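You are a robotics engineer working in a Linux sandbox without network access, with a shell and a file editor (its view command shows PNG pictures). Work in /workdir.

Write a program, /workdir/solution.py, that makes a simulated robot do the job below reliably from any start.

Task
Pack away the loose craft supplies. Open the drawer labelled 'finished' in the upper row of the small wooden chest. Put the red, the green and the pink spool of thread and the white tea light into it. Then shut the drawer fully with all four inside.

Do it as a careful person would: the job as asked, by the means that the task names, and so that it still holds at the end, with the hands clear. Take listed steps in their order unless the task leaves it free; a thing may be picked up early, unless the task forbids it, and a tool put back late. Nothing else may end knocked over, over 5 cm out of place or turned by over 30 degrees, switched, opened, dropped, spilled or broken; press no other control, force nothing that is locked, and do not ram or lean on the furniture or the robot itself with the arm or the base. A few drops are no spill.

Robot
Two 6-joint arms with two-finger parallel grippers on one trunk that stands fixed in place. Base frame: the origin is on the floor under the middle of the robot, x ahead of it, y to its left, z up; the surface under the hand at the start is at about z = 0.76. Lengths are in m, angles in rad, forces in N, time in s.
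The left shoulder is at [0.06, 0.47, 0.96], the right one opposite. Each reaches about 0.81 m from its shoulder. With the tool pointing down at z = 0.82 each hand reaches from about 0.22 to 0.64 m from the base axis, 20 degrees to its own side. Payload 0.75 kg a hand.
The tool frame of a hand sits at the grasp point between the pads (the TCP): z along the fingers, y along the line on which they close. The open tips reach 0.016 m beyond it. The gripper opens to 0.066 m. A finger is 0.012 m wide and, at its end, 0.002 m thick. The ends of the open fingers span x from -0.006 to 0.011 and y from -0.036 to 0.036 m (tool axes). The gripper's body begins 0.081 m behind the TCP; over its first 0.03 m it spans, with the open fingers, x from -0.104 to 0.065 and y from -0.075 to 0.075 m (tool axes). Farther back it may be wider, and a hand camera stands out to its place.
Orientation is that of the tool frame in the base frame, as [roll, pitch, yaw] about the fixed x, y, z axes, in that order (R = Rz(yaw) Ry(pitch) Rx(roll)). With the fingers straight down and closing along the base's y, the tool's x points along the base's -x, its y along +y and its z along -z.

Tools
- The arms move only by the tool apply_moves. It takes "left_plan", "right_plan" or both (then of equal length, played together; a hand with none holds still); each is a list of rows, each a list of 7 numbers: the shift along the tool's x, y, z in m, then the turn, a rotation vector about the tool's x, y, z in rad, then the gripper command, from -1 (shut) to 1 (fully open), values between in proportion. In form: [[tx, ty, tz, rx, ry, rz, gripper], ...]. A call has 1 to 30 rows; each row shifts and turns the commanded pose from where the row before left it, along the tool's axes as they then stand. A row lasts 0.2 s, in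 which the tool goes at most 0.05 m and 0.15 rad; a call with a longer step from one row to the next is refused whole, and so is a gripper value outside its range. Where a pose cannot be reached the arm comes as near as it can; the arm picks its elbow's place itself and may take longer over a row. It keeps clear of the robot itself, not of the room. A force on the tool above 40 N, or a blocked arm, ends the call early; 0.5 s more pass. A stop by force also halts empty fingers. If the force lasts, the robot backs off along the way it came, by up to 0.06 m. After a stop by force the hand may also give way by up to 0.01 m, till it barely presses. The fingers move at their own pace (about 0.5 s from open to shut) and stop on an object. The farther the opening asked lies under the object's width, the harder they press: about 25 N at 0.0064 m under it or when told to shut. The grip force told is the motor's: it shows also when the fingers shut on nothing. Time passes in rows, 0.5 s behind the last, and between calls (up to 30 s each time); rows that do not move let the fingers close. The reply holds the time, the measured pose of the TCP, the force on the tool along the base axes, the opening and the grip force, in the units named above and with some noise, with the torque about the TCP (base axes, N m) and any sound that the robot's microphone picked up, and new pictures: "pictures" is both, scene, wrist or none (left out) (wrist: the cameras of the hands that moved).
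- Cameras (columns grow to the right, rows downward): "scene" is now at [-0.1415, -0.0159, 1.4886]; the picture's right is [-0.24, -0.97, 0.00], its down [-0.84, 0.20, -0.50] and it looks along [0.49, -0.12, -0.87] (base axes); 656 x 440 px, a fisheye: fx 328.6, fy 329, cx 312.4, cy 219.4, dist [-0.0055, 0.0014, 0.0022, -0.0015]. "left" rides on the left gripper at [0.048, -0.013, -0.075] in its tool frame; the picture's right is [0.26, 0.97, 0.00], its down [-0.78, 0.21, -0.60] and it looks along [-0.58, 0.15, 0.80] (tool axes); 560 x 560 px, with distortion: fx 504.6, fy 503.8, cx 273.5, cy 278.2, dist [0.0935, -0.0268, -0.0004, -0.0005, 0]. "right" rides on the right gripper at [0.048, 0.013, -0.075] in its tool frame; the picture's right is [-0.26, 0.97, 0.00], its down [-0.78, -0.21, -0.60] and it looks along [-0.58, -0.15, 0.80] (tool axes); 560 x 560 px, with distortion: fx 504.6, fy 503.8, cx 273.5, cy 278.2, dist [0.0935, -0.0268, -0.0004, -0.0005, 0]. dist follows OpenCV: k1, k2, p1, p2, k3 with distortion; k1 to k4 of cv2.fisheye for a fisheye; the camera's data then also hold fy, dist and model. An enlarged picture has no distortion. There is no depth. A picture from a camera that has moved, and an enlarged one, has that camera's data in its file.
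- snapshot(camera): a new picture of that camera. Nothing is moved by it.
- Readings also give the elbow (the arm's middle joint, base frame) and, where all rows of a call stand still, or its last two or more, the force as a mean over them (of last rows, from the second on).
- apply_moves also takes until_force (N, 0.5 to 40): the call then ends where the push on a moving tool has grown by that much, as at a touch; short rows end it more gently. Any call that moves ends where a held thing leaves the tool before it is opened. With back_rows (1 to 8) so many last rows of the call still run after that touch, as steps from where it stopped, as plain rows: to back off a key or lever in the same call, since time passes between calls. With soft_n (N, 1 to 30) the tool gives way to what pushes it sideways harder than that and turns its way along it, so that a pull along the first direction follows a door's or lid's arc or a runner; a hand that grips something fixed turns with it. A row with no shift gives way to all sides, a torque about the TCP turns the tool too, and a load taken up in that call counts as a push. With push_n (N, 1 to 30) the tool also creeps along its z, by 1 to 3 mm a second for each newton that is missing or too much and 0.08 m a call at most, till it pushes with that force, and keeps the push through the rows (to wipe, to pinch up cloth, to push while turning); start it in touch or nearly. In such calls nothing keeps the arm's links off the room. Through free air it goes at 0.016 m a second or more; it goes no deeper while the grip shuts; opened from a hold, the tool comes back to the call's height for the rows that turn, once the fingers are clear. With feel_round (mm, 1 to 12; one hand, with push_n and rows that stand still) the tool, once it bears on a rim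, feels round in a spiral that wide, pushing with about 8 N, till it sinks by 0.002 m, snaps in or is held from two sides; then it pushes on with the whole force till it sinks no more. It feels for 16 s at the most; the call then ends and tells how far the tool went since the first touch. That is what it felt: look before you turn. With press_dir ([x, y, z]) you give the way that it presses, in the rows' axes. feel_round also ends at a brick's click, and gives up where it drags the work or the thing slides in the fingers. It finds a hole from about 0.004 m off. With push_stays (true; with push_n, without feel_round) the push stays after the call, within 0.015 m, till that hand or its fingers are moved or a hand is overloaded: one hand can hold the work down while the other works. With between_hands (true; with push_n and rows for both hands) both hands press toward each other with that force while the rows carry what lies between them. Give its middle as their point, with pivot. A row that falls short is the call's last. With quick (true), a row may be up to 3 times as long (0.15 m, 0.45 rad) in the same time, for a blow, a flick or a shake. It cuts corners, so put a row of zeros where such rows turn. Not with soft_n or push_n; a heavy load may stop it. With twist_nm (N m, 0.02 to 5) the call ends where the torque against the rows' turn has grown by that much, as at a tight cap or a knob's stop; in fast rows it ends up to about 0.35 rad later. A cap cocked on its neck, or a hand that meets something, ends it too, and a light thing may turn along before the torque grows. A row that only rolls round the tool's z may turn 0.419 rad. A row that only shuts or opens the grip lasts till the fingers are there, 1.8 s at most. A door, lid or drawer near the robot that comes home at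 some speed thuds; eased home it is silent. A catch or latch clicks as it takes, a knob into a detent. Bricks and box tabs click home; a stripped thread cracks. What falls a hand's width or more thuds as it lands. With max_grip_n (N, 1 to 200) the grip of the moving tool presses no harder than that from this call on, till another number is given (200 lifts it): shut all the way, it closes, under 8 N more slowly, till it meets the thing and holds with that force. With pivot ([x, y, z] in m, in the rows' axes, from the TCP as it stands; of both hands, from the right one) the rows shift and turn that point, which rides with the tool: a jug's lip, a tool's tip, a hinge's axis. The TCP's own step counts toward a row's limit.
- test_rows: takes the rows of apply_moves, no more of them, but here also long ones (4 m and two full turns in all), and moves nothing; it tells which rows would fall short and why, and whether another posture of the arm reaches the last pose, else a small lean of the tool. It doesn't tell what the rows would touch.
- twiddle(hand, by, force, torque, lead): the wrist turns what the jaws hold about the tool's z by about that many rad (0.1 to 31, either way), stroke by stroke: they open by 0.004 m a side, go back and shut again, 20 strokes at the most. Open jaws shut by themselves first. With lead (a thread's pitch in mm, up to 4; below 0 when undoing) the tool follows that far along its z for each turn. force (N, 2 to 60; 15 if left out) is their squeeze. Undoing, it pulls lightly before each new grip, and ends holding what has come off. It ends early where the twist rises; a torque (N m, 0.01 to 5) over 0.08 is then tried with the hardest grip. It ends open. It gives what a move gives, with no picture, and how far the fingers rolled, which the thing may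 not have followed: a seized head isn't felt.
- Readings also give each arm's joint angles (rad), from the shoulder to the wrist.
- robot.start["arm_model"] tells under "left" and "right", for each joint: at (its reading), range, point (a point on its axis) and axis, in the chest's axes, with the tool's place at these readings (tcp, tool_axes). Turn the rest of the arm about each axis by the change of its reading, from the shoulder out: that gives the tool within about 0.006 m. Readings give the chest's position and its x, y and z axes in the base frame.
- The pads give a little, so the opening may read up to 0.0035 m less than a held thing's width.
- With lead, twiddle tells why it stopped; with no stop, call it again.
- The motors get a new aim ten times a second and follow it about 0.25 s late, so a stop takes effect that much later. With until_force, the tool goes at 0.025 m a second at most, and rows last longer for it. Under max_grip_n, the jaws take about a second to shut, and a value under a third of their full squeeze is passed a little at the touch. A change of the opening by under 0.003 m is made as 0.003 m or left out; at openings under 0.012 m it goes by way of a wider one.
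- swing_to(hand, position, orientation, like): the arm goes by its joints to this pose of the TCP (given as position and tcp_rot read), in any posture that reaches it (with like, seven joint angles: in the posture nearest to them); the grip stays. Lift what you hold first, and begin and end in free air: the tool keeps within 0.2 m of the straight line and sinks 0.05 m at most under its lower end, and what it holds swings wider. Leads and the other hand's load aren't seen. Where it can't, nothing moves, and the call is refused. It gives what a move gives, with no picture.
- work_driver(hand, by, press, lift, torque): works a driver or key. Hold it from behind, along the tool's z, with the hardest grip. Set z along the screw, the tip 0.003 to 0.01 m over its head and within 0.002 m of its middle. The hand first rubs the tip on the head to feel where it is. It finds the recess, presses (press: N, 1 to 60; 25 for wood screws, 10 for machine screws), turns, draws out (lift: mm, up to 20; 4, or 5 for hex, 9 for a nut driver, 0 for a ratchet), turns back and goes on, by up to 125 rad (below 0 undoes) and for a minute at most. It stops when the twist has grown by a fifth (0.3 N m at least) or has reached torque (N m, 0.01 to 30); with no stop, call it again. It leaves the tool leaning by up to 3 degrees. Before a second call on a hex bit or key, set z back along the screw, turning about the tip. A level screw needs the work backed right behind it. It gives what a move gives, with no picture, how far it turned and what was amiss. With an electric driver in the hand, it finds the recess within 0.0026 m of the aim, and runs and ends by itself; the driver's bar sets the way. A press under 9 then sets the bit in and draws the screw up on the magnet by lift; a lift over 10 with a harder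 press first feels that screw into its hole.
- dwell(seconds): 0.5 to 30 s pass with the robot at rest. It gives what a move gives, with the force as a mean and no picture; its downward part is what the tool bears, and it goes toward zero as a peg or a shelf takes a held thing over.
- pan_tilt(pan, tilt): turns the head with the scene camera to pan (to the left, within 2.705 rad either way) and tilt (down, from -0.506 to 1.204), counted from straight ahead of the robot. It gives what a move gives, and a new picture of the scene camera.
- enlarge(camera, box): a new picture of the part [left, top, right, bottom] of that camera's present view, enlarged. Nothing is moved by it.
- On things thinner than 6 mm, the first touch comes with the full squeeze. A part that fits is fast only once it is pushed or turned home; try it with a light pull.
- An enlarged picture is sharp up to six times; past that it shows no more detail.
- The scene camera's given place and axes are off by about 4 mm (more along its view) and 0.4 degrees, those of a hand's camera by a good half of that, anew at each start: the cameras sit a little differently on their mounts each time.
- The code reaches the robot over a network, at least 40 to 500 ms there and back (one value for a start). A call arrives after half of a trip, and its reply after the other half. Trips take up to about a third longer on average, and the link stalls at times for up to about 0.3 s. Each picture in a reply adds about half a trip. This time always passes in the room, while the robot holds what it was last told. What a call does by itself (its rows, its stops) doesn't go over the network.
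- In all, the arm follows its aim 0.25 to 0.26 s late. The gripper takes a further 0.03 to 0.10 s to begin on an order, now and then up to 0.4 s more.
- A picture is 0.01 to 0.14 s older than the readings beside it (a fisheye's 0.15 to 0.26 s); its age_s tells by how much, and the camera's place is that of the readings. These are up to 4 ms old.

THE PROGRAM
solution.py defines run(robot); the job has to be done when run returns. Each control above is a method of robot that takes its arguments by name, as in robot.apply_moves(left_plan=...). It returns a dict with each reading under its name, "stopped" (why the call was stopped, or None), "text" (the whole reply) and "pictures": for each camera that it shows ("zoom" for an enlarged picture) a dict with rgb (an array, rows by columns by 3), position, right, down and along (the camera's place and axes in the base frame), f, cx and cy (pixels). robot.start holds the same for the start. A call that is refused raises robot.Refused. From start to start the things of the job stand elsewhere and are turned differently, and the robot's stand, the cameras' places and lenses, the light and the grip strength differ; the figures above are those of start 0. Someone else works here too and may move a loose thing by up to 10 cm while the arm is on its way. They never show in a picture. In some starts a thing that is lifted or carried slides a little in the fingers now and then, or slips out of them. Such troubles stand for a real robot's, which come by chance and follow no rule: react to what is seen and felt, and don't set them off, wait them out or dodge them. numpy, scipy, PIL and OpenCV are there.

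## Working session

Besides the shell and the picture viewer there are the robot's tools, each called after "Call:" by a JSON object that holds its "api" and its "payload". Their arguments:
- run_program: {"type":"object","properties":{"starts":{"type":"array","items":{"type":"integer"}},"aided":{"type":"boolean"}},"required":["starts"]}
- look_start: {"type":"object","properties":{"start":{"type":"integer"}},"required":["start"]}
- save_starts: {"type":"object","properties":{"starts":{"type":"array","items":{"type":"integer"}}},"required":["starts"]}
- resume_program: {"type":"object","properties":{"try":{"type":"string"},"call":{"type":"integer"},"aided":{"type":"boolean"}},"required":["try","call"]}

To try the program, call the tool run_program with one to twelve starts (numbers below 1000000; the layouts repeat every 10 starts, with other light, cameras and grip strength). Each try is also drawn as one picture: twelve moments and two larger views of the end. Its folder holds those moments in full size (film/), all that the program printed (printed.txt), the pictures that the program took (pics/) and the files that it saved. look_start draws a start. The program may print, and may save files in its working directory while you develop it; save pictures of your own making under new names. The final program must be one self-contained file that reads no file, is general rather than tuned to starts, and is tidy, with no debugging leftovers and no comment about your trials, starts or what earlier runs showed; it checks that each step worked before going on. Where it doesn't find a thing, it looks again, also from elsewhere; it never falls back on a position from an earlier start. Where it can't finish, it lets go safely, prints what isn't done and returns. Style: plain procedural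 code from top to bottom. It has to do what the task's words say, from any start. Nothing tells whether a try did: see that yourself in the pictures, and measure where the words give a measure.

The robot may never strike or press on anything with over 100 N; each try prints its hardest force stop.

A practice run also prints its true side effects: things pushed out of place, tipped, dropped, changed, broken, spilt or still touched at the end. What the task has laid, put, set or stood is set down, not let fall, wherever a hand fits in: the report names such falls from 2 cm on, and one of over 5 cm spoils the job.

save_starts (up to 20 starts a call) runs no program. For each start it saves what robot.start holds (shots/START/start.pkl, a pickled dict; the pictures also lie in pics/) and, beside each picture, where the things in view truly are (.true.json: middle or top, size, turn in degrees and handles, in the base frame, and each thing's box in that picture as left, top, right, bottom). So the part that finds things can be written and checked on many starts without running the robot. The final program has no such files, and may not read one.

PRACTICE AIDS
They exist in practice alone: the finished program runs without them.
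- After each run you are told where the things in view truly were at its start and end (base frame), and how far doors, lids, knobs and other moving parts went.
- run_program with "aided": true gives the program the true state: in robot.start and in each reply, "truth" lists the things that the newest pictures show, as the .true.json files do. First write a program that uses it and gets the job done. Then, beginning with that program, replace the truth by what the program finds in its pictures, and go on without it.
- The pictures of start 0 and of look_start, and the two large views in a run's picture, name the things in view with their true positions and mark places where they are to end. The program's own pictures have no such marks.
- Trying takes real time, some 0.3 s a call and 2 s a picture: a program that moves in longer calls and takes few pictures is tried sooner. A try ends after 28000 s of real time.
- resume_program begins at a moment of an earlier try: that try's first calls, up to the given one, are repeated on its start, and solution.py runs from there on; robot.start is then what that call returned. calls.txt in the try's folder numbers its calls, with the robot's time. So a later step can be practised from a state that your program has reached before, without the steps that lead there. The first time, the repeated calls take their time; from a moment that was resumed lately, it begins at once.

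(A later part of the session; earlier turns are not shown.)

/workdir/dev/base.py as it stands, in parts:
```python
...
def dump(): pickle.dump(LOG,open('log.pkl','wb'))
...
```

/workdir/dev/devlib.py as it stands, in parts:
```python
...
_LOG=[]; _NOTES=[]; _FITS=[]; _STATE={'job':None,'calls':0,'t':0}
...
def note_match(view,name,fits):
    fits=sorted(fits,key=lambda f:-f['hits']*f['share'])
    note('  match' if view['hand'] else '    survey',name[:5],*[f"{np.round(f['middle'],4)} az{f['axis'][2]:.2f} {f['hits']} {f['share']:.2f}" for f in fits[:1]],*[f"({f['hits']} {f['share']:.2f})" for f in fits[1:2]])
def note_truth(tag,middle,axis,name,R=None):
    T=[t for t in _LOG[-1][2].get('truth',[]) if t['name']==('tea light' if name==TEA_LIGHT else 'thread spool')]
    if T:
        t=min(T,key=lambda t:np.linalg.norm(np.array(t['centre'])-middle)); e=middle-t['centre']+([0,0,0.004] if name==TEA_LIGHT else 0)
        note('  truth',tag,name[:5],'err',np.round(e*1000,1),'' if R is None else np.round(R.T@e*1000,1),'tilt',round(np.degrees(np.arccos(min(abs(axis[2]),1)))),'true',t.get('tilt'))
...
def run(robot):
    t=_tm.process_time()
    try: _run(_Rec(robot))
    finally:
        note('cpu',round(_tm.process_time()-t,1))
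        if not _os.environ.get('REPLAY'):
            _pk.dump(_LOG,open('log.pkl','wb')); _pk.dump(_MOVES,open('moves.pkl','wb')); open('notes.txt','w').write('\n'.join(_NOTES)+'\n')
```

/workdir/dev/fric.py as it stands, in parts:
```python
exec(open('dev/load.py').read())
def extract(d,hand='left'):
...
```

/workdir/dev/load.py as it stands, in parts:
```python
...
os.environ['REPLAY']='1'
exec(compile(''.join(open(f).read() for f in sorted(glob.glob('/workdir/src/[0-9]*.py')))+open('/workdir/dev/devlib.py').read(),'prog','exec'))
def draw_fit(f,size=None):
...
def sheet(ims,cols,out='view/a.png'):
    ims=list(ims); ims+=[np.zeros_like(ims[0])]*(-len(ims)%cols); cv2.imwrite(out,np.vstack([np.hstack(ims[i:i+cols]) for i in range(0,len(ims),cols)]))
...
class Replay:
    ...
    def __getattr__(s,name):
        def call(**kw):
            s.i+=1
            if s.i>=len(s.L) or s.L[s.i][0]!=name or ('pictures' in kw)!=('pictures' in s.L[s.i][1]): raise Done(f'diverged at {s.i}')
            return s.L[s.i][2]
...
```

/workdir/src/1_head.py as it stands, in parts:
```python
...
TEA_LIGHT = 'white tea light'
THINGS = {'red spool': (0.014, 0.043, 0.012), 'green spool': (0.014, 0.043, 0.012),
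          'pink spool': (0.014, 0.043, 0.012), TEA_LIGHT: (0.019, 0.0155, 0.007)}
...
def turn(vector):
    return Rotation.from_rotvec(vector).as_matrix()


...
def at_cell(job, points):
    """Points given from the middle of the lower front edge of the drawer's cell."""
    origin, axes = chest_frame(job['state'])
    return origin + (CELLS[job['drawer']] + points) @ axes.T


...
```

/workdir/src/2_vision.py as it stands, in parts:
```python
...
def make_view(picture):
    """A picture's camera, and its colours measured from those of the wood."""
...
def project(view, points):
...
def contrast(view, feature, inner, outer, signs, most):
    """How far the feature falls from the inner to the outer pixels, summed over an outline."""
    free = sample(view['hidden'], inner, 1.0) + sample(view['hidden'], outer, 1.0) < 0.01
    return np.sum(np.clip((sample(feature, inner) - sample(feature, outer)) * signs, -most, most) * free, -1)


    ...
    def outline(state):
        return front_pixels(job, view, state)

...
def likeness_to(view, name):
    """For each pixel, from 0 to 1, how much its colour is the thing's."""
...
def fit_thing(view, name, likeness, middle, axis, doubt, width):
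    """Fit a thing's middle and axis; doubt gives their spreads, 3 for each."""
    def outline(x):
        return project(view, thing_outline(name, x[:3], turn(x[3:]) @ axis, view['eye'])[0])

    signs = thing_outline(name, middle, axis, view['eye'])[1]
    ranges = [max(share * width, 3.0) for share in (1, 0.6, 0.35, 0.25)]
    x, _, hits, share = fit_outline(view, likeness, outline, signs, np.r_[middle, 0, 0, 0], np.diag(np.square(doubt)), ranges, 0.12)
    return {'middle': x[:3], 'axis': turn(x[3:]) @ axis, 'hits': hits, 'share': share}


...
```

Call:
{"api": "run_program", "payload": {"starts": [4,5,6,36,42,53,69,70], "aided": true}}

```text
start 4: the program ran to its end; ended at 380 s after 229 calls; force stops 0; side effects: none; picture: runs/013_start4/film.png
truly, at the start (base frame, m): finished drawer middle [0.612, 0.056, 0.891], slid to 0.0005 (shut 0.0, open 0.12); thread spool middle [0.415, 0.012, 0.781], turned 109.0 degrees; thread spool middle [0.337, -0.133, 0.781], turned -171.0 degrees; thread spool middle [0.391, 0.265, 0.781], turned -79.0 degrees; tea light middle [0.337, 0.243, 0.772], turned 170.0 degrees
truly, at the end (base frame, m): finished drawer middle [0.612, 0.056, 0.891], slid to -0.0 (shut 0.0, open 0.12); thread spool middle [0.648, 0.067, 0.893], turned -103.0 degrees; rings drawer middle [0.61, 0.312, 0.891], slid to 0.0014 (shut 0.0, open 0.12)
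truly, parts that move: finished drawer slides from 0 (shut) to 120 (open) mm: 0.5 at the start, -0 to 120 on the way, -0 at the end; rings drawer slides from 0 (shut) to 120 (open) mm: 1.4 at the start, 1.4 to 1.4 on the way, 1.4 at the end; circles drawer slides from 0 (shut) to 120 (open) mm: 1 at the start, 1 to 1 on the way, 1 at the end; domes drawer slides from 0 (shut) to 120 (open) mm: 0 at the start, 0 to 0 on the way, 0 at the end; magnets drawer slides from 0 (shut) to 120 (open) mm: 0.1 at the start, 0.1 to 0.1 on the way, 0.1 at the end; caps drawer slides from 0 (shut) to 120 (open) mm: 0.2 at the start, 0.2 to 0.2 on the way, 0.2 at the end
Stopped: something is still on the table.
Not in the drawer: white tea light

start 5: the program ran to its end; ended at 333 s after 215 calls; force stops 0; side effects: none; picture: runs/013_start5/film.png
truly, at the start (base frame, m): finished drawer middle [0.612, 0.056, 0.891], slid to 0.0005 (shut 0.0, open 0.12); thread spool middle [0.4, -0.056, 0.781], turned -47.0 degrees; thread spool middle [0.322, -0.132, 0.781], turned 141.0 degrees; thread spool middle [0.302, 0.185, 0.781], turned -115.0 degrees; tea light middle [0.379, 0.174, 0.772], turned -87.0 degrees; circles drawer middle [0.611, 0.184, 0.891], slid to 0.001 (shut 0.0, open 0.12)
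truly, at the end (base frame, m): finished drawer middle [0.612, 0.056, 0.891], slid to -0.0 (shut 0.0, open 0.12); thread spool middle [0.636, 0.025, 0.893], turned -119.0 degrees; rings drawer middle [0.61, 0.312, 0.891], slid to 0.0014 (shut 0.0, open 0.12)
truly, parts that move: finished drawer slides from 0 (shut) to 120 (open) mm: 0.5 at the start, -0 to 120 on the way, -0 at the end; circles drawer slides from 0 (shut) to 120 (open) mm: 1 at the start, 1 to 1 on the way, 1 at the end; rings drawer slides from 0 (shut) to 120 (open) mm: 1.4 at the start, 1.4 to 1.4 on the way, 1.4 at the end; domes drawer slides from 0 (shut) to 120 (open) mm: 0 at the start, 0 to 0 on the way, 0 at the end; caps drawer slides from 0 (shut) to 120 (open) mm: 0.2 at the start, 0.2 to 0.2 on the way, 0.2 at the end; magnets drawer slides from 0 (shut) to 120 (open) mm: 0.1 at the start, 0.1 to 0.1 on the way, 0.1 at the end
Done: the three spools and the tea light are in the drawer, and it is shut.

start 6: the program ran to its end; ended at 484 s after 279 calls; force stops 0; side effects: none; picture: runs/013_start6/film.png
truly, at the start (base frame, m): finished drawer middle [0.612, 0.106, 0.891], slid to 0.0005 (shut 0.0, open 0.12); thread spool middle [0.387, -0.121, 0.781], turned -133.0 degrees; thread spool middle [0.358, 0.094, 0.781], turned 15.0 degrees; thread spool middle [0.449, 0.416, 0.781], turned 76.0 degrees; tea light middle [0.496, 0.262, 0.772], turned -65.0 degrees; circles drawer middle [0.611, 0.234, 0.891], slid to 0.001 (shut 0.0, open 0.12); rings drawer middle [0.61, 0.362, 0.891], slid to 0.0014 (shut 0.0, open 0.12)
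truly, at the end (base frame, m): finished drawer middle [0.493, 0.106, 0.891], slid to 0.1188 (shut 0.0, open 0.12); thread spool middle [0.562, 0.101, 0.893], turned -91.0 degrees; thread spool middle [0.529, 0.112, 0.893], turned 22.0 degrees; thread spool middle [0.516, 0.074, 0.893], turned 34.0 degrees; tea light middle [0.488, 0.105, 0.884], turned -102.0 degrees; rings drawer middle [0.61, 0.362, 0.891], slid to 0.0014 (shut 0.0, open 0.12); circles drawer middle [0.611, 0.234, 0.891], slid to 0.001 (shut 0.0, open 0.12)
truly, parts that move: finished drawer slides from 0 (shut) to 120 (open) mm: 0.5 at the start, 0.2 to 120 on the way, 118.8 at the end; circles drawer slides from 0 (shut) to 120 (open) mm: 1 at the start, 1 to 1 on the way, 1 at the end; rings drawer slides from 0 (shut) to 120 (open) mm: 1.4 at the start, 1.4 to 1.4 on the way, 1.4 at the end; domes drawer slides from 0 (shut) to 120 (open) mm: 0 at the start, 0 to 0 on the way, 0 at the end; caps drawer slides from 0 (shut) to 120 (open) mm: 0.2 at the start, 0.2 to 0.2 on the way, 0.2 at the end; magnets drawer slides from 0 (shut) to 120 (open) mm: 0.1 at the start, 0.1 to 0.1 on the way, 0.1 at the end
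Stopped: the white tea light could not be put into the drawer.
Not in the drawer: white tea light
The drawer is not shut.

start 36: the program ran to its end; ended at 433 s after 239 calls; force stops 0; side effects: none; picture: runs/013_start36/film.png
truly, at the start (base frame, m): finished drawer middle [0.612, 0.106, 0.891], slid to 0.0005 (shut 0.0, open 0.12); thread spool middle [0.387, -0.121, 0.781], turned -133.0 degrees; thread spool middle [0.358, 0.094, 0.781], turned 15.0 degrees; thread spool middle [0.449, 0.416, 0.781], turned 76.0 degrees; tea light middle [0.496, 0.262, 0.772], turned -65.0 degrees; circles drawer middle [0.611, 0.234, 0.891], slid to 0.001 (shut 0.0, open 0.12)
truly, at the end (base frame, m): finished drawer middle [0.612, 0.106, 0.891], slid to -0.0 (shut 0.0, open 0.12); rings drawer middle [0.61, 0.362, 0.891], slid to 0.0014 (shut 0.0, open 0.12); circles drawer middle [0.611, 0.234, 0.891], slid to 0.001 (shut 0.0, open 0.12)
truly, parts that move: finished drawer slides from 0 (shut) to 120 (open) mm: 0.5 at the start, -0 to 120 on the way, -0 at the end; circles drawer slides from 0 (shut) to 120 (open) mm: 1 at the start, 1 to 1 on the way, 1 at the end; rings drawer slides from 0 (shut) to 120 (open) mm: 1.4 at the start, 1.4 to 1.4 on the way, 1.4 at the end; domes drawer slides from 0 (shut) to 120 (open) mm: 0 at the start, 0 to 0 on the way, 0 at the end; caps drawer slides from 0 (shut) to 120 (open) mm: 0.2 at the start, 0.2 to 0.2 on the way, 0.2 at the end; magnets drawer slides from 0 (shut) to 120 (open) mm: 0.1 at the start, 0.1 to 0.1 on the way, 0.1 at the end
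Stopped: something is still on the table.
Not in the drawer: white tea light

start 42: the program ran to its end; ended at 435 s after 258 calls; force stops 0; side effects: none; picture: runs/013_start42/film.png
truly, at the start (base frame, m): finished drawer middle [0.612, 0.056, 0.891], slid to 0.0005 (shut 0.0, open 0.12); thread spool middle [0.41, -0.063, 0.781], turned 70.0 degrees; thread spool middle [0.4, -0.123, 0.781], turned 76.0 degrees; thread spool middle [0.429, 0.23, 0.781], turned -131.0 degrees; tea light middle [0.389, 0.084, 0.772], turned -12.0 degrees; circles drawer middle [0.611, 0.184, 0.891], slid to 0.001 (shut 0.0, open 0.12); rings drawer middle [0.61, 0.312, 0.891], slid to 0.0014 (shut 0.0, open 0.12)
truly, at the end (base frame, m): finished drawer middle [0.611, 0.057, 0.891], slid to -0.0 (shut 0.0, open 0.12); thread spool middle [0.648, 0.067, 0.893], turned 139.0 degrees; thread spool middle [0.633, 0.029, 0.893], turned -163.0 degrees; rings drawer middle [0.61, 0.313, 0.891], slid to 0.0014 (shut 0.0, open 0.12)
truly, parts that move: finished drawer slides from 0 (shut) to 120 (open) mm: 0.5 at the start, -0 to 120 on the way, -0 at the end; circles drawer slides from 0 (shut) to 120 (open) mm: 1 at the start, 1 to 1 on the way, 1 at the end; rings drawer slides from 0 (shut) to 120 (open) mm: 1.4 at the start, 1.4 to 1.4 on the way, 1.4 at the end; domes drawer slides from 0 (shut) to 120 (open) mm: 0 at the start, 0 to 0 on the way, 0 at the end; caps drawer slides from 0 (shut) to 120 (open) mm: 0.2 at the start, 0.2 to 0.2 on the way, 0.2 at the end; magnets drawer slides from 0 (shut) to 120 (open) mm: 0.1 at the start, 0.1 to 0.2 on the way, 0.2 at the end
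Done: the three spools and the tea light are in the drawer, and it is shut.

start 53: the program ran to its end; ended at 599 s after 307 calls; force stops 0; side effects: none; picture: runs/013_start53/film.png
truly, at the start (base frame, m): finished drawer middle [0.612, 0.056, 0.891], slid to 0.0005 (shut 0.0, open 0.12); thread spool middle [0.479, -0.083, 0.781], turned -2.0 degrees; thread spool middle [0.464, -0.006, 0.781], turned 64.0 degrees; thread spool middle [0.288, 0.278, 0.781], turned -18.0 degrees; tea light middle [0.355, 0.135, 0.772], turned -138.0 degrees; circles drawer middle [0.611, 0.184, 0.891], slid to 0.001 (shut 0.0, open 0.12)
truly, at the end (base frame, m): finished drawer middle [0.612, 0.056, 0.891], slid to -0.0 (shut 0.0, open 0.12); thread spool middle [0.646, 0.067, 0.893], turned 13.0 degrees; rings drawer middle [0.61, 0.312, 0.891], slid to 0.0014 (shut 0.0, open 0.12)
truly, parts that move: finished drawer slides from 0 (shut) to 120 (open) mm: 0.5 at the start, -0 to 120 on the way, -0 at the end; circles drawer slides from 0 (shut) to 120 (open) mm: 1 at the start, 1 to 1 on the way, 1 at the end; rings drawer slides from 0 (shut) to 120 (open) mm: 1.4 at the start, 1.4 to 1.4 on the way, 1.4 at the end; domes drawer slides from 0 (shut) to 120 (open) mm: 0 at the start, 0 to 0 on the way, 0 at the end; caps drawer slides from 0 (shut) to 120 (open) mm: 0.2 at the start, 0.2 to 0.2 on the way, 0.2 at the end; magnets drawer slides from 0 (shut) to 120 (open) mm: 0.1 at the start, 0.1 to 0.1 on the way, 0.1 at the end
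Done: the three spools and the tea light are in the drawer, and it is shut.

start 69: the program ran to its end; ended at 440 s after 266 calls; force stops 0; side effects: none; picture: runs/013_start69/film.png
truly, at the start (base frame, m): finished drawer middle [0.612, 0.006, 0.891], slid to 0.0005 (shut 0.0, open 0.12); thread spool middle [0.315, -0.08, 0.781], turned -91.0 degrees; thread spool middle [0.366, -0.266, 0.781], turned 40.0 degrees; thread spool middle [0.322, 0.24, 0.781], turned 158.0 degrees; tea light middle [0.356, 0.005, 0.772], turned 70.0 degrees
truly, at the end (base frame, m): finished drawer middle [0.611, 0.006, 0.891], slid to -0.0 (shut 0.0, open 0.12); thread spool middle [0.651, 0.009, 0.893], turned 110.0 degrees; thread spool middle [0.641, -0.023, 0.893], turned 145.0 degrees; rings drawer middle [0.61, 0.262, 0.891], slid to 0.0014 (shut 0.0, open 0.12)
truly, parts that move: finished drawer slides from 0 (shut) to 120 (open) mm: 0.5 at the start, -0 to 120 on the way, -0 at the end; rings drawer slides from 0 (shut) to 120 (open) mm: 1.4 at the start, 1.4 to 1.4 on the way, 1.4 at the end; circles drawer slides from 0 (shut) to 120 (open) mm: 1 at the start, 1 to 1 on the way, 1 at the end; domes drawer slides from 0 (shut) to 120 (open) mm: 0 at the start, 0 to 0 on the way, 0 at the end; caps drawer slides from 0 (shut) to 120 (open) mm: 0.2 at the start, 0.2 to 0.2 on the way, 0.2 at the end; magnets drawer slides from 0 (shut) to 120 (open) mm: 0.1 at the start, 0.1 to 0.1 on the way, 0.1 at the end
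Done: the three spools and the tea light are in the drawer, and it is shut.

start 70: the program ran to its end; ended at 345 s after 220 calls; force stops 0; side effects: none; picture: runs/013_start70/film.png
truly, at the start (base frame, m): finished drawer middle [0.612, 0.006, 0.891], slid to 0.0005 (shut 0.0, open 0.12); thread spool middle [0.309, -0.06, 0.781], turned -96.0 degrees; thread spool middle [0.354, -0.112, 0.781], turned -109.0 degrees; thread spool middle [0.374, 0.179, 0.781], turned 6.0 degrees; tea light middle [0.457, 0.264, 0.772], turned -61.0 degrees
truly, at the end (base frame, m): finished drawer middle [0.612, 0.006, 0.891], slid to -0.0 (shut 0.0, open 0.12); thread spool middle [0.648, 0.007, 0.893], turned -64.0 degrees; rings drawer middle [0.61, 0.262, 0.891], slid to 0.0014 (shut 0.0, open 0.12)
truly, parts that move: finished drawer slides from 0 (shut) to 120 (open) mm: 0.5 at the start, -0 to 120 on the way, -0 at the end; rings drawer slides from 0 (shut) to 120 (open) mm: 1.4 at the start, 1.4 to 1.4 on the way, 1.4 at the end; circles drawer slides from 0 (shut) to 120 (open) mm: 1 at the start, 1 to 1 on the way, 1 at the end; domes drawer slides from 0 (shut) to 120 (open) mm: 0 at the start, 0 to 0 on the way, 0 at the end; caps drawer slides from 0 (shut) to 120 (open) mm: 0.2 at the start, 0.2 to 0.2 on the way, 0.2 at the end; magnets drawer slides from 0 (shut) to 120 (open) mm: 0.1 at the start, 0.1 to 0.2 on the way, 0.2 at the end
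Done: the three spools and the tea light are in the drawer, and it is shut.
```

```bash
cd /workdir && for s in 4 6 36; do grep 'survey white' runs/013_start$s/notes.txt | tail -3; done; cat > dev/ev.sh <<'EOF'
#!/bin/bash
for d in "$@"; do echo "== $d: $(grep -e 'load True' -e 'not made' -e 'reached' -e 'not where' -e 'bad grip' -e fetch -e 'no route' -e stopped -e 'no angles' -e ALERT $d/notes.txt | grep -v -E 'reached ([0-9]+) of \1$' | sed -E 's/\[ *([0-9]+) t=[0-9]+\] /\1:/' | cut -c1-75 | tr '\n' ';')"; done
EOF
chmod +x dev/ev.sh; dev/ev.sh runs/013_*; cat > dev/tr.py <<'EOF'
import sys,re,numpy as np,collections
np.set_printoptions(precision=1,suppress=True)
G=collections.defaultdict(list)
for d in sys.argv[1:]:
    for l in open(d+'/notes.txt'):
        m=re.match(r'\[ *(\d+).*truth (.*) (red s|green|pink |white) err \[(.*?)\].*tilt (\d+) true (\S+)',l)
        if m: G[m[2],m[3]].append([*map(float,m[4].split()),float(m[6]),d[-7:],m[1]])
for k,v in sorted(G.items()):
    e=np.array([x[:4] for x in v]); w=np.argmax(np.linalg.norm(e[:,:3],axis=1))
    print(k,len(v),'mean',e.mean(0),'sd',e.std(0),'worst',v[w])
EOF
python3 dev/tr.py runs/013_*
```

```text
[171 t=282]     survey white [0.34   0.2399 0.7681] az1.00 44 1.00 (30 0.68)
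[210 t=340]     survey white [0.5462 0.4305 0.7684] az1.00 29 0.66 (21 0.48)
[229 t=380]     survey white [0.548  0.4297 0.7681] az1.00 31 0.70 (21 0.48)
[265 t=457]     survey white [0.5383 0.4658 0.7683] az1.00 32 0.73 (31 0.70)
[272 t=470]     survey white [0.5385 0.4656 0.7684] az1.00 33 0.75 (32 0.73)
[279 t=483]     survey white [0.5426 0.4638 0.7677] az1.00 32 0.73 (31 0.70)
[211 t=372]     survey white [0.5377 0.4688 0.7685] az1.00 34 0.77 (30 0.68)
[218 t=386]     survey white [0.5461 0.465  0.7677] az1.00 30 0.68 (30 0.68)
[239 t=432]     survey white [0.5378 0.4687 0.7684] az1.00 33 0.75 (31 0.70)
== runs/013_start36: 128:load True [ 9.9 -0.  18.1] [-2.2 -0.1 -1.2] swing -0.03 31 1.0 0.0248;154:fetch white tea light left [0.492 0.267 0.783];211:fetch white tea light left [0.534 0.471 0.783];214:not where expected white tea light 0 None;
== runs/013_start4: 89:not where expected green spool 1 None;
== runs/013_start42: 178:fetch white tea light left [0.385 0.093 0.783];
== runs/013_start5: 
== runs/013_start53: 48:fetch red spool right [ 0.478 -0.088  0.802];74:not where expected red spool 1 None;78:fetch red spool right [ 0.459 -0.053  0.802];138:fetch green spool right [ 0.467 -0.015  0.801];274:not where expected white tea light 0 None;281:not where expected white tea light 0 None;
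== runs/013_start6: 151:fetch white tea light left [0.491 0.265 0.783];209:fetch white tea light left [0.535 0.468 0.783];212:not where expected white tea light 0 None;216:fetch white tea light left [0.536 0.469 0.783];219:not where expected white tea light 0 None;223:fetch white tea light left [0.538 0.47  0.783];226:not where expected white tea light 0 None;230:fetch white tea light left [0.535 0.468 0.783];233:not where expected white tea light 0 None;237:fetch white tea light left [0.534 0.469 0.782];240:not where expected white tea light 0 None;244:fetch white tea light left [0.534 0.47  0.783];247:not where expected white tea light 0 None;251:fetch white tea light left [0.541 0.468 0.782];254:not where expected white tea light 0 None;258:fetch white tea light left [0.536 0.47  0.782];261:not where expected white tea light 0 None;265:fetch white tea light left [0.535 0.469 0.782];268:not where expected white tea light 0 None;272:fetch white tea light left [0.534 0.468 0.782];275:not where expected white tea light 0 None;
== runs/013_start69: 91:fetch green spool right [ 0.367 -0.264  0.802];
== runs/013_start70: 189:load not made out;
('load', 'green') 28 mean [ 0.2 -0.2  1.3  2.9] sd [1.7 3.5 1.4 2.2] worst [4.5, -3.3, 2.9, 3.0, 'start53', '154']
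('load', 'pink ') 24 mean [-1.3  0.3  2.2  4.7] sd [1.7 3.5 1.1 3.3] worst [-0.8, 5.7, 4.2, 2.0, 'start36', '132']
('load', 'red s') 28 mean [ 0.7 -0.9  1.1  5.6] sd [1.9 3.6 1.1 5.6] worst [4.2, -6.3, -0.9, 10.0, '_start4', '68']
('load', 'white') 30 mean [-2.1  0.9  0.5  5.3] sd [2.3 3.8 1.  4.6] worst [-3.9, 7.7, 1.2, 1.0, 'start42', '193']
('seen in drawer', 'green') 17 mean [ 1.8  0.1 -1.1  0. ] sd [1.5 4.2 1.  0. ] worst [4.6, -5.9, -2.0, 0.0, '_start4', '204']
('seen in drawer', 'pink ') 16 mean [ 0.1 -1.   0.5  0. ] sd [1.7 3.9 1.6 0. ] worst [2.8, -6.8, -0.9, 0.0, '_start4', '204']
('seen in drawer', 'red s') 8 mean [ 1.9  0.2 -0.2  0. ] sd [1.5 3.9 0.7 0. ] worst [4.3, -5.1, -0.3, 0.0, '_start4', '77']
('seen in drawer', 'white') 10 mean [-1.8 -0.   0.9  0. ] sd [0.9 4.1 1.  0. ] worst [-1.8, 5.2, 1.5, 0.0, 'start36', '205']
('sight', 'green') 31 mean [ 0.6 -0.3  0.7  0. ] sd [1.7 3.6 1.2 0. ] worst [0.4, -6.5, -0.6, 0.0, '_start4', '96']
('sight', 'pink ') 24 mean [-0.3 -0.3  2.   0. ] sd [2.1 3.3 1.  0. ] worst [4.5, -3.9, 2.7, 0.0, '_start4', '140']
('sight', 'red s') 31 mean [ 1.5 -2.1  1.3  0. ] sd [1.8 3.3 1.  0. ] worst [4.3, -6.1, 0.2, 0.0, 'start53', '102']
('sight', 'white') 33 mean [-0.9  2.3  0.8  0. ] sd [2.1 3.7 1.4 0. ] worst [-3.4, 8.4, 3.0, 0.0, 'start42', '181']
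```

```bash
cd /workdir && cat > /tmp/a2.py <<'EOF'
exec(open('dev/load.py').read())
L=pickle.load(open('runs/013_start36/log.pkl','rb')); ims=[]
z=[i for i,(m,kw,o) in enumerate(L) if m=='enlarge' and kw['box'][2]-kw['box'][0]>345]
for i in (z[0],z[-1]):
    p=L[i][2]['pictures']['zoom']; v=make_view(p); im=p['rgb'][...,::-1].copy()
    q=project(v,np.array([[0.538,0.468,0.768]]))[0]; cv2.circle(im,tuple(np.int32(q)),16,(0,0,255),1)
    ims.append(im)
ims.append(np.uint8(255*likeness_to(v,TEA_LIGHT))[...,None].repeat(3,2)); print(im.shape)
sheet(ims,3)
EOF
python3 /tmp/a2.py;  grep -v '    survey' runs/013_start53/notes.txt | awk '{n=substr($0,2,3)+0; if(n>=268&&n<=290)print}' | cut -c1-150; grep 'survey white' runs/013_start53/notes.txt | tail -7
```

```text
(656, 656, 3)
[268 t=515]    move l [0.483 0.054 0.971] err [-0.3 -0.1  1. ] rot 0.7 F 16 gap 0.0445 q5 1.456
[269 t=521]    move l [0.3  0.45 1.12] err [-0.1 -0.9 -4.7] rot 1.1 F 10 gap 0.0445 q5 1.662
[270 t=521] front None 209 0.89 look [0. 0. 0. 0. 0. 0.] out [119.9   1.1   1.4   0.   -0.2  -0.1]
[273 t=528]    move l [0.493 0.439 0.868] err [-1.2  1.6  1.3] rot 0.1 F 12 gap 0.0625 q5 0.635
[274 t=529]   match white [0.5573 0.425  0.7691] az1.00 8 0.18
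[274 t=529] not where expected white tea light 0 None
[275 t=531]    move l [0.493 0.439 0.868] err [-0.6 -0.5 -0.2] rot 0.1 F 15 gap 0.0625 q5 0.632
[276 t=535]    move l [0.3  0.45 1.12] err [ 0.2 -1.8 -2.7] rot 0.3 F 9 gap 0.0625 q5 1.651
[277 t=535] front None 207 0.88 look [0. 0. 0. 0. 0. 0.] out [120.    1.1   1.4   0.   -0.2  -0.1]
[280 t=542]    move l [0.485 0.442 0.864] err [-3.  -0.8 -0.9] rot 0.5 F 13 gap 0.0625 q5 0.501
[281 t=543]   match white [0.5321 0.4419 0.7676] az1.00 11 0.25 (6 0.14)
[281 t=543] not where expected white tea light 0 None
[282 t=545]    move l [0.485 0.442 0.864] err [ 0.1  2.4 -0.3] rot 0.4 F 13 gap 0.0625 q5 0.497
[283 t=549]    move l [0.3  0.45 1.12] err [-0.5 -2.3 -0.9] rot 0.6 F 9 gap 0.0625 q5 1.66
[284 t=549] front None 210 0.89 look [0. 0. 0. 0. 0. 0.] out [120.    1.1   1.4   0.   -0.2  -0.1]
[287 t=558]    move l [0.466 0.052 0.982] err [ 2.4  2.5 -0.7] rot 0.9 F 31 gap 0.066 q5 1.553
[288 t=559]   match red s [0.5611 0.0479 0.8929] az1.00 21 0.58 (10 0.28)
[288 t=559]   match green [0.529  0.062  0.8909] az1.00 36 1.00 (11 0.31)
[288 t=559]   truth seen in drawer green err [ 3.  -5.  -2.1]  tilt 0 true 0
[288 t=559]   match pink  [0.5159 0.0191 0.8937] az1.00 30 0.83 (11 0.31)
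[288 t=559]   truth seen in drawer pink  err [-0.1 -5.9  0.7]  tilt 0 true 0
[288 t=559]   match white [0.4866 0.0497 0.8806] az1.00 44 1.00 (28 0.64)
[288 t=559]   truth seen in drawer white err [-1.4 -5.3  0.6]  tilt 0 true 0
[288 t=559] in drawer [('green', [0.093, 0.01, 0.034], 1.0), ('pink ', [0.08, -0.033, 0.037], 1.0), ('white', [0.05, -0.002, 0.024], 1.0)]
[290 t=563]    move l [0.416 0.021 0.999] err [1.6 0.1 0.7] rot 0.6 F 27 gap 0.066 q5 1.22
[163 t=328]     survey white [0.3552 0.131  0.769 ] az1.00 44 1.00 (26 0.59)
[197 t=392]     survey white [0.3552 0.131  0.769 ] az1.00 44 1.00 (24 0.55)
[233 t=455]     survey white [0.3553 0.131  0.769 ] az1.00 44 1.00 (20 0.45)
[271 t=521]     survey white [0.5423 0.4331 0.7683] az1.00 32 0.73 (21 0.48)
[278 t=535]     survey white [0.5414 0.4339 0.7689] az1.00 31 0.70 (21 0.48)
[285 t=549]     survey white [0.5414 0.4327 0.7687] az1.00 28 0.64 (23 0.52)
[307 t=598]     survey white [0.5414 0.4331 0.7687] az1.00 27 0.61 (20 0.45)
```

View /workdir/view/a.png

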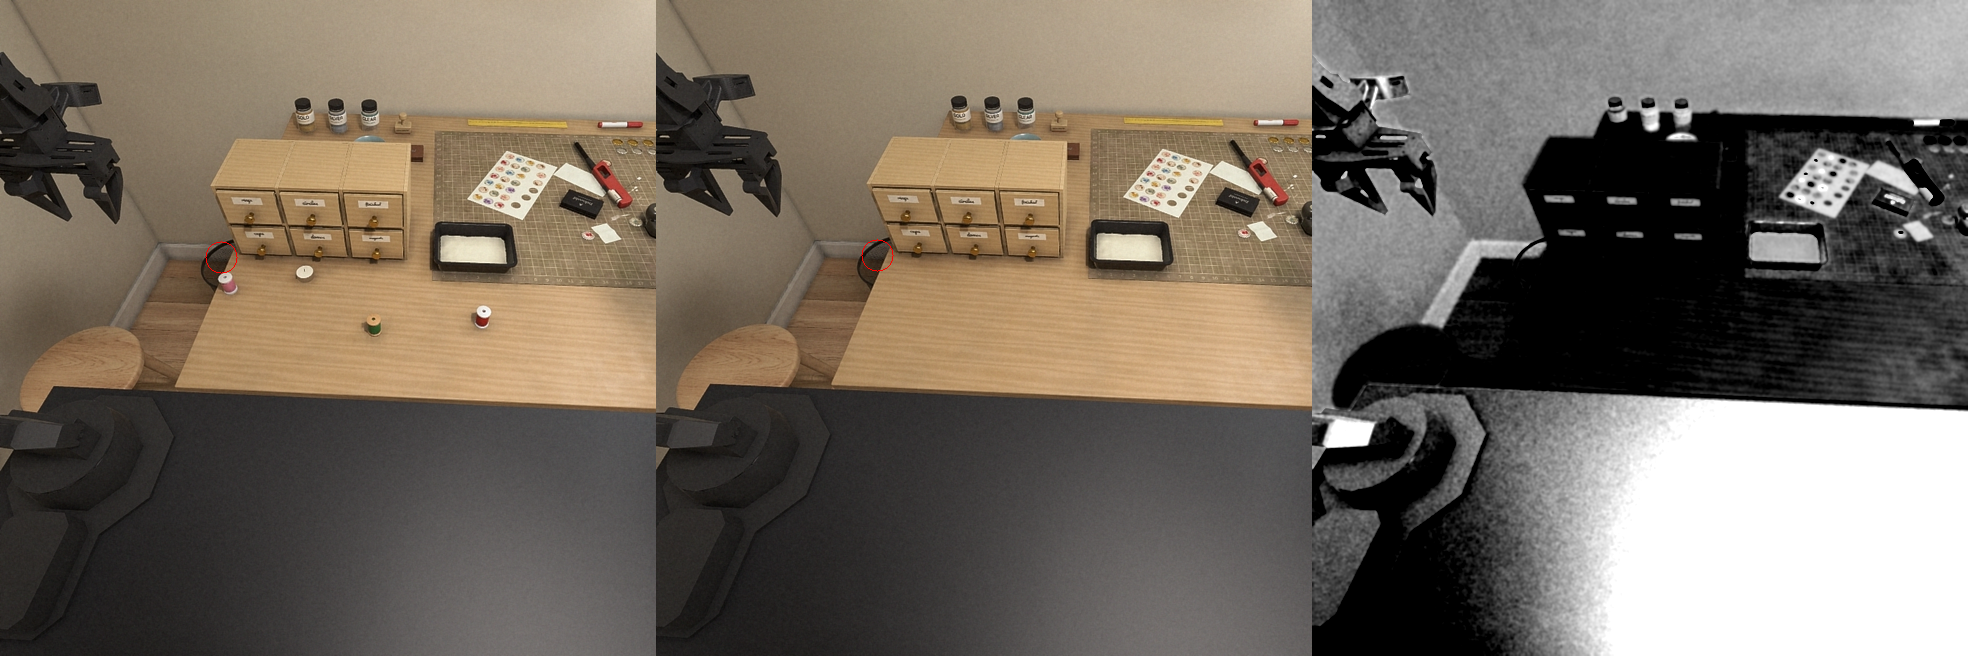

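```bash
cd /workdir && python3 - <<'EOF'
p='src/2_vision.py'; s=open(p).read()
s=s.replace('''    return {'middle': x[:3], 'axis': turn(x[3:]) @ axis, 'hits': hits, 'share': share}
''','''    loop = outline(x)
    inner, outer = [loop.mean(0) + scale * (loop - loop.mean(0)) for scale in (0.6, 1.35)]
    filled = contrast(view, likeness, inner, outer, signs, 1.0) / max(contrast(view, view['hidden'] * 0 + 1, inner, outer, 0, 1.0), 1)
    return {'middle': x[:3], 'axis': turn(x[3:]) @ axis, 'hits': hits, 'share': share}
''') if 0 else s
s=s.replace('''    return {'middle': x[:3], 'axis': turn(x[3:]) @ axis, 'hits': hits, 'share': share}
''','''    loop = outline(x)
    inner, outer = [loop.mean(0) + scale * (loop - loop.mean(0)) for scale in (0.6, 1.35)]
    filled = contrast(view, likeness, inner, outer, signs, 1.0) * share / max(hits, 1)
    return {'middle': x[:3], 'axis': turn(x[3:]) @ axis, 'hits': hits, 'share': share, 'filled': filled}
''')
open(p,'w').write(s)
p='dev/devlib.py'; s=open(p).read()
s=s.replace("{f['hits']} {f['share']:.2f}\" for f in fits[:1]]","{f['hits']} {f['share']:.2f} f{f['filled']:.2f}\" for f in fits[:1]]")
s=s.replace("e=middle-t['centre']+([0,0,0.004] if name==TEA_LIGHT else 0)","e=middle-t['centre']+([0,0,0.004] if name==TEA_LIGHT else 0)-_offset()")
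s=s.replace("def note_truth(","""def _offset():
    job=_STATE['job']
    for m,kw,o in _LOG[::-1]:
        for t in o.get('truth',[]):
            if t['name']=='finished drawer': return at_cell(job,np.zeros(3))-[t['centre'][0]+t['now']-0.0585,t['centre'][1],0.856]
def note_truth(""")
s=s.replace("        if not _os.environ.get('REPLAY'):\n","        if not _os.environ.get('REPLAY'):\n            _pk.dump(_FINDS,open('finds.pkl','wb'))\n")
s+='''_FINDS=[]; _find=find_thing
def find_thing(job,view,name,around,within,floor):
    r=_find(job,view,name,around,within,floor)
    if job is not None and 'state' in job: _FINDS.append((_STATE['calls'],job['state'].copy(),job['drawer'],{k:view[k] for k in('eye','axes','hand','angles') if k in view},cv2.imencode('.png',np.uint8(view['hidden']>0))[1],name,around,within,floor,r,_offset() if 'truth' in _LOG[0][2] else 0))
    return r
'''
open(p,'w').write(s)
EOF
cat > /tmp/s1.py <<'EOF'
exec(open('dev/load.py').read())
REC=[]
def note_match(view,name,fits): REC.extend((CUR,name,f) for f in fits)
for d in sorted(glob.glob('runs/01[23]_*')):
    L=pickle.load(open(d+'/log.pkl','rb'))
    z=[i for i,(m,kw,o) in enumerate(L) if m=='enlarge' and kw['box'][2]-kw['box'][0]>345]
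    job={'state':np.zeros(40),'drawer':2}; D=[t for t in L[0][2]['truth'] if t['name']=='finished drawer'][0]
    for i in (z[0],z[-1]):
        v=make_view(L[i][2]['pictures']['zoom']); T=np.array([t['centre'] for t in L[i][2]['truth'] if t['name'] in('thread spool','tea light')]+[[9,9,9]])
        if max(t.get('now',0) for t in L[i][2]['truth'])>0.01: continue
        for name in THINGS:
            CUR=(d[-7:],i,T); _find(job,v,name,np.array([0.424,D['centre'][1]+0.02,0.76]),(0.21,0.49),0.76)
pickle.dump(REC,open('/tmp/rec.pkl','wb'))
for name in THINGS:
    R=[(np.linalg.norm(T[:,:2]-f['middle'][:2],axis=1).min()<0.025,f['share'],f['filled'],abs(f['axis'][2])>0.7,f['hits']) for (d,i,T),n,f in REC if n==name]; R=np.array(R,float)
    best={}
    for (d,i,T),n,f in REC:
        if n==name and np.linalg.norm(T[:,:2]-f['middle'][:2],axis=1).min()<0.025 and f['share']>best.get((d,i),(0,))[0]: best[d,i]=f['share'],f['filled']
    b=np.array([x for x in best.values() if x[0]>0.8]); fa=R[(R[:,0]==0)&(R[:,1]>0.55)]
    print(name,len(b),'true min',b.min(0),'false',len(fa),fa[:,1:3].max(0) if len(fa) else '')
EOF
python3 /tmp/s1.py
```

```text
red spool 16 true min [0.9167 0.7165] false 0 
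green spool 16 true min [0.8611 0.6766] false 0 
pink spool 16 true min [0.9722 0.7943] false 0 
white tea light 16 true min [1.     0.6797] false 21 [0.8409 0.9584]
```

```bash
cd /workdir && python3 - <<'EOF'
import pickle,numpy as np
R=pickle.load(open('/tmp/rec.pkl','rb'))
for (d,i,T),n,f in R:
    if n.startswith('white') and f['share']>0.6 and np.linalg.norm(T[:,:2]-f['middle'][:2],axis=1).min()>0.025: print(d,i,f['middle'].round(3),round(f['share'],2),round(f['filled'],2),np.linalg.norm(T[:,:2]-f['middle'][:2],axis=1).min().round(3))
EOF
```

```text
_start0 263 [0.545 0.407 0.767] 0.61 0.29 0.409
start26 9 [0.478 0.426 0.767] 0.75 0.92 0.031
_start3 312 [0.537 0.429 0.768] 0.68 0.32 0.378
_start6 9 [0.48  0.436 0.768] 0.82 0.95 0.037
_start7 288 [0.557 0.417 0.767] 0.61 0.39 0.365
_start8 311 [0.538 0.435 0.768] 0.68 0.28 0.384
_start9 365 [0.546 0.409 0.768] 0.73 0.28 0.409
start36 9 [0.473 0.438 0.768] 0.84 0.96 0.033
start36 9 [0.549 0.466 0.767] 0.73 0.4 0.111
start36 239 [0.549 0.466 0.767] 0.7 0.45 0.365
start36 239 [0.544 0.469 0.768] 0.75 0.43 0.369
_start4 229 [0.543 0.437 0.768] 0.68 0.38 0.385
start53 307 [0.537 0.436 0.768] 0.61 0.32 0.384
_start6 9 [0.48  0.436 0.768] 0.82 0.95 0.037
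```

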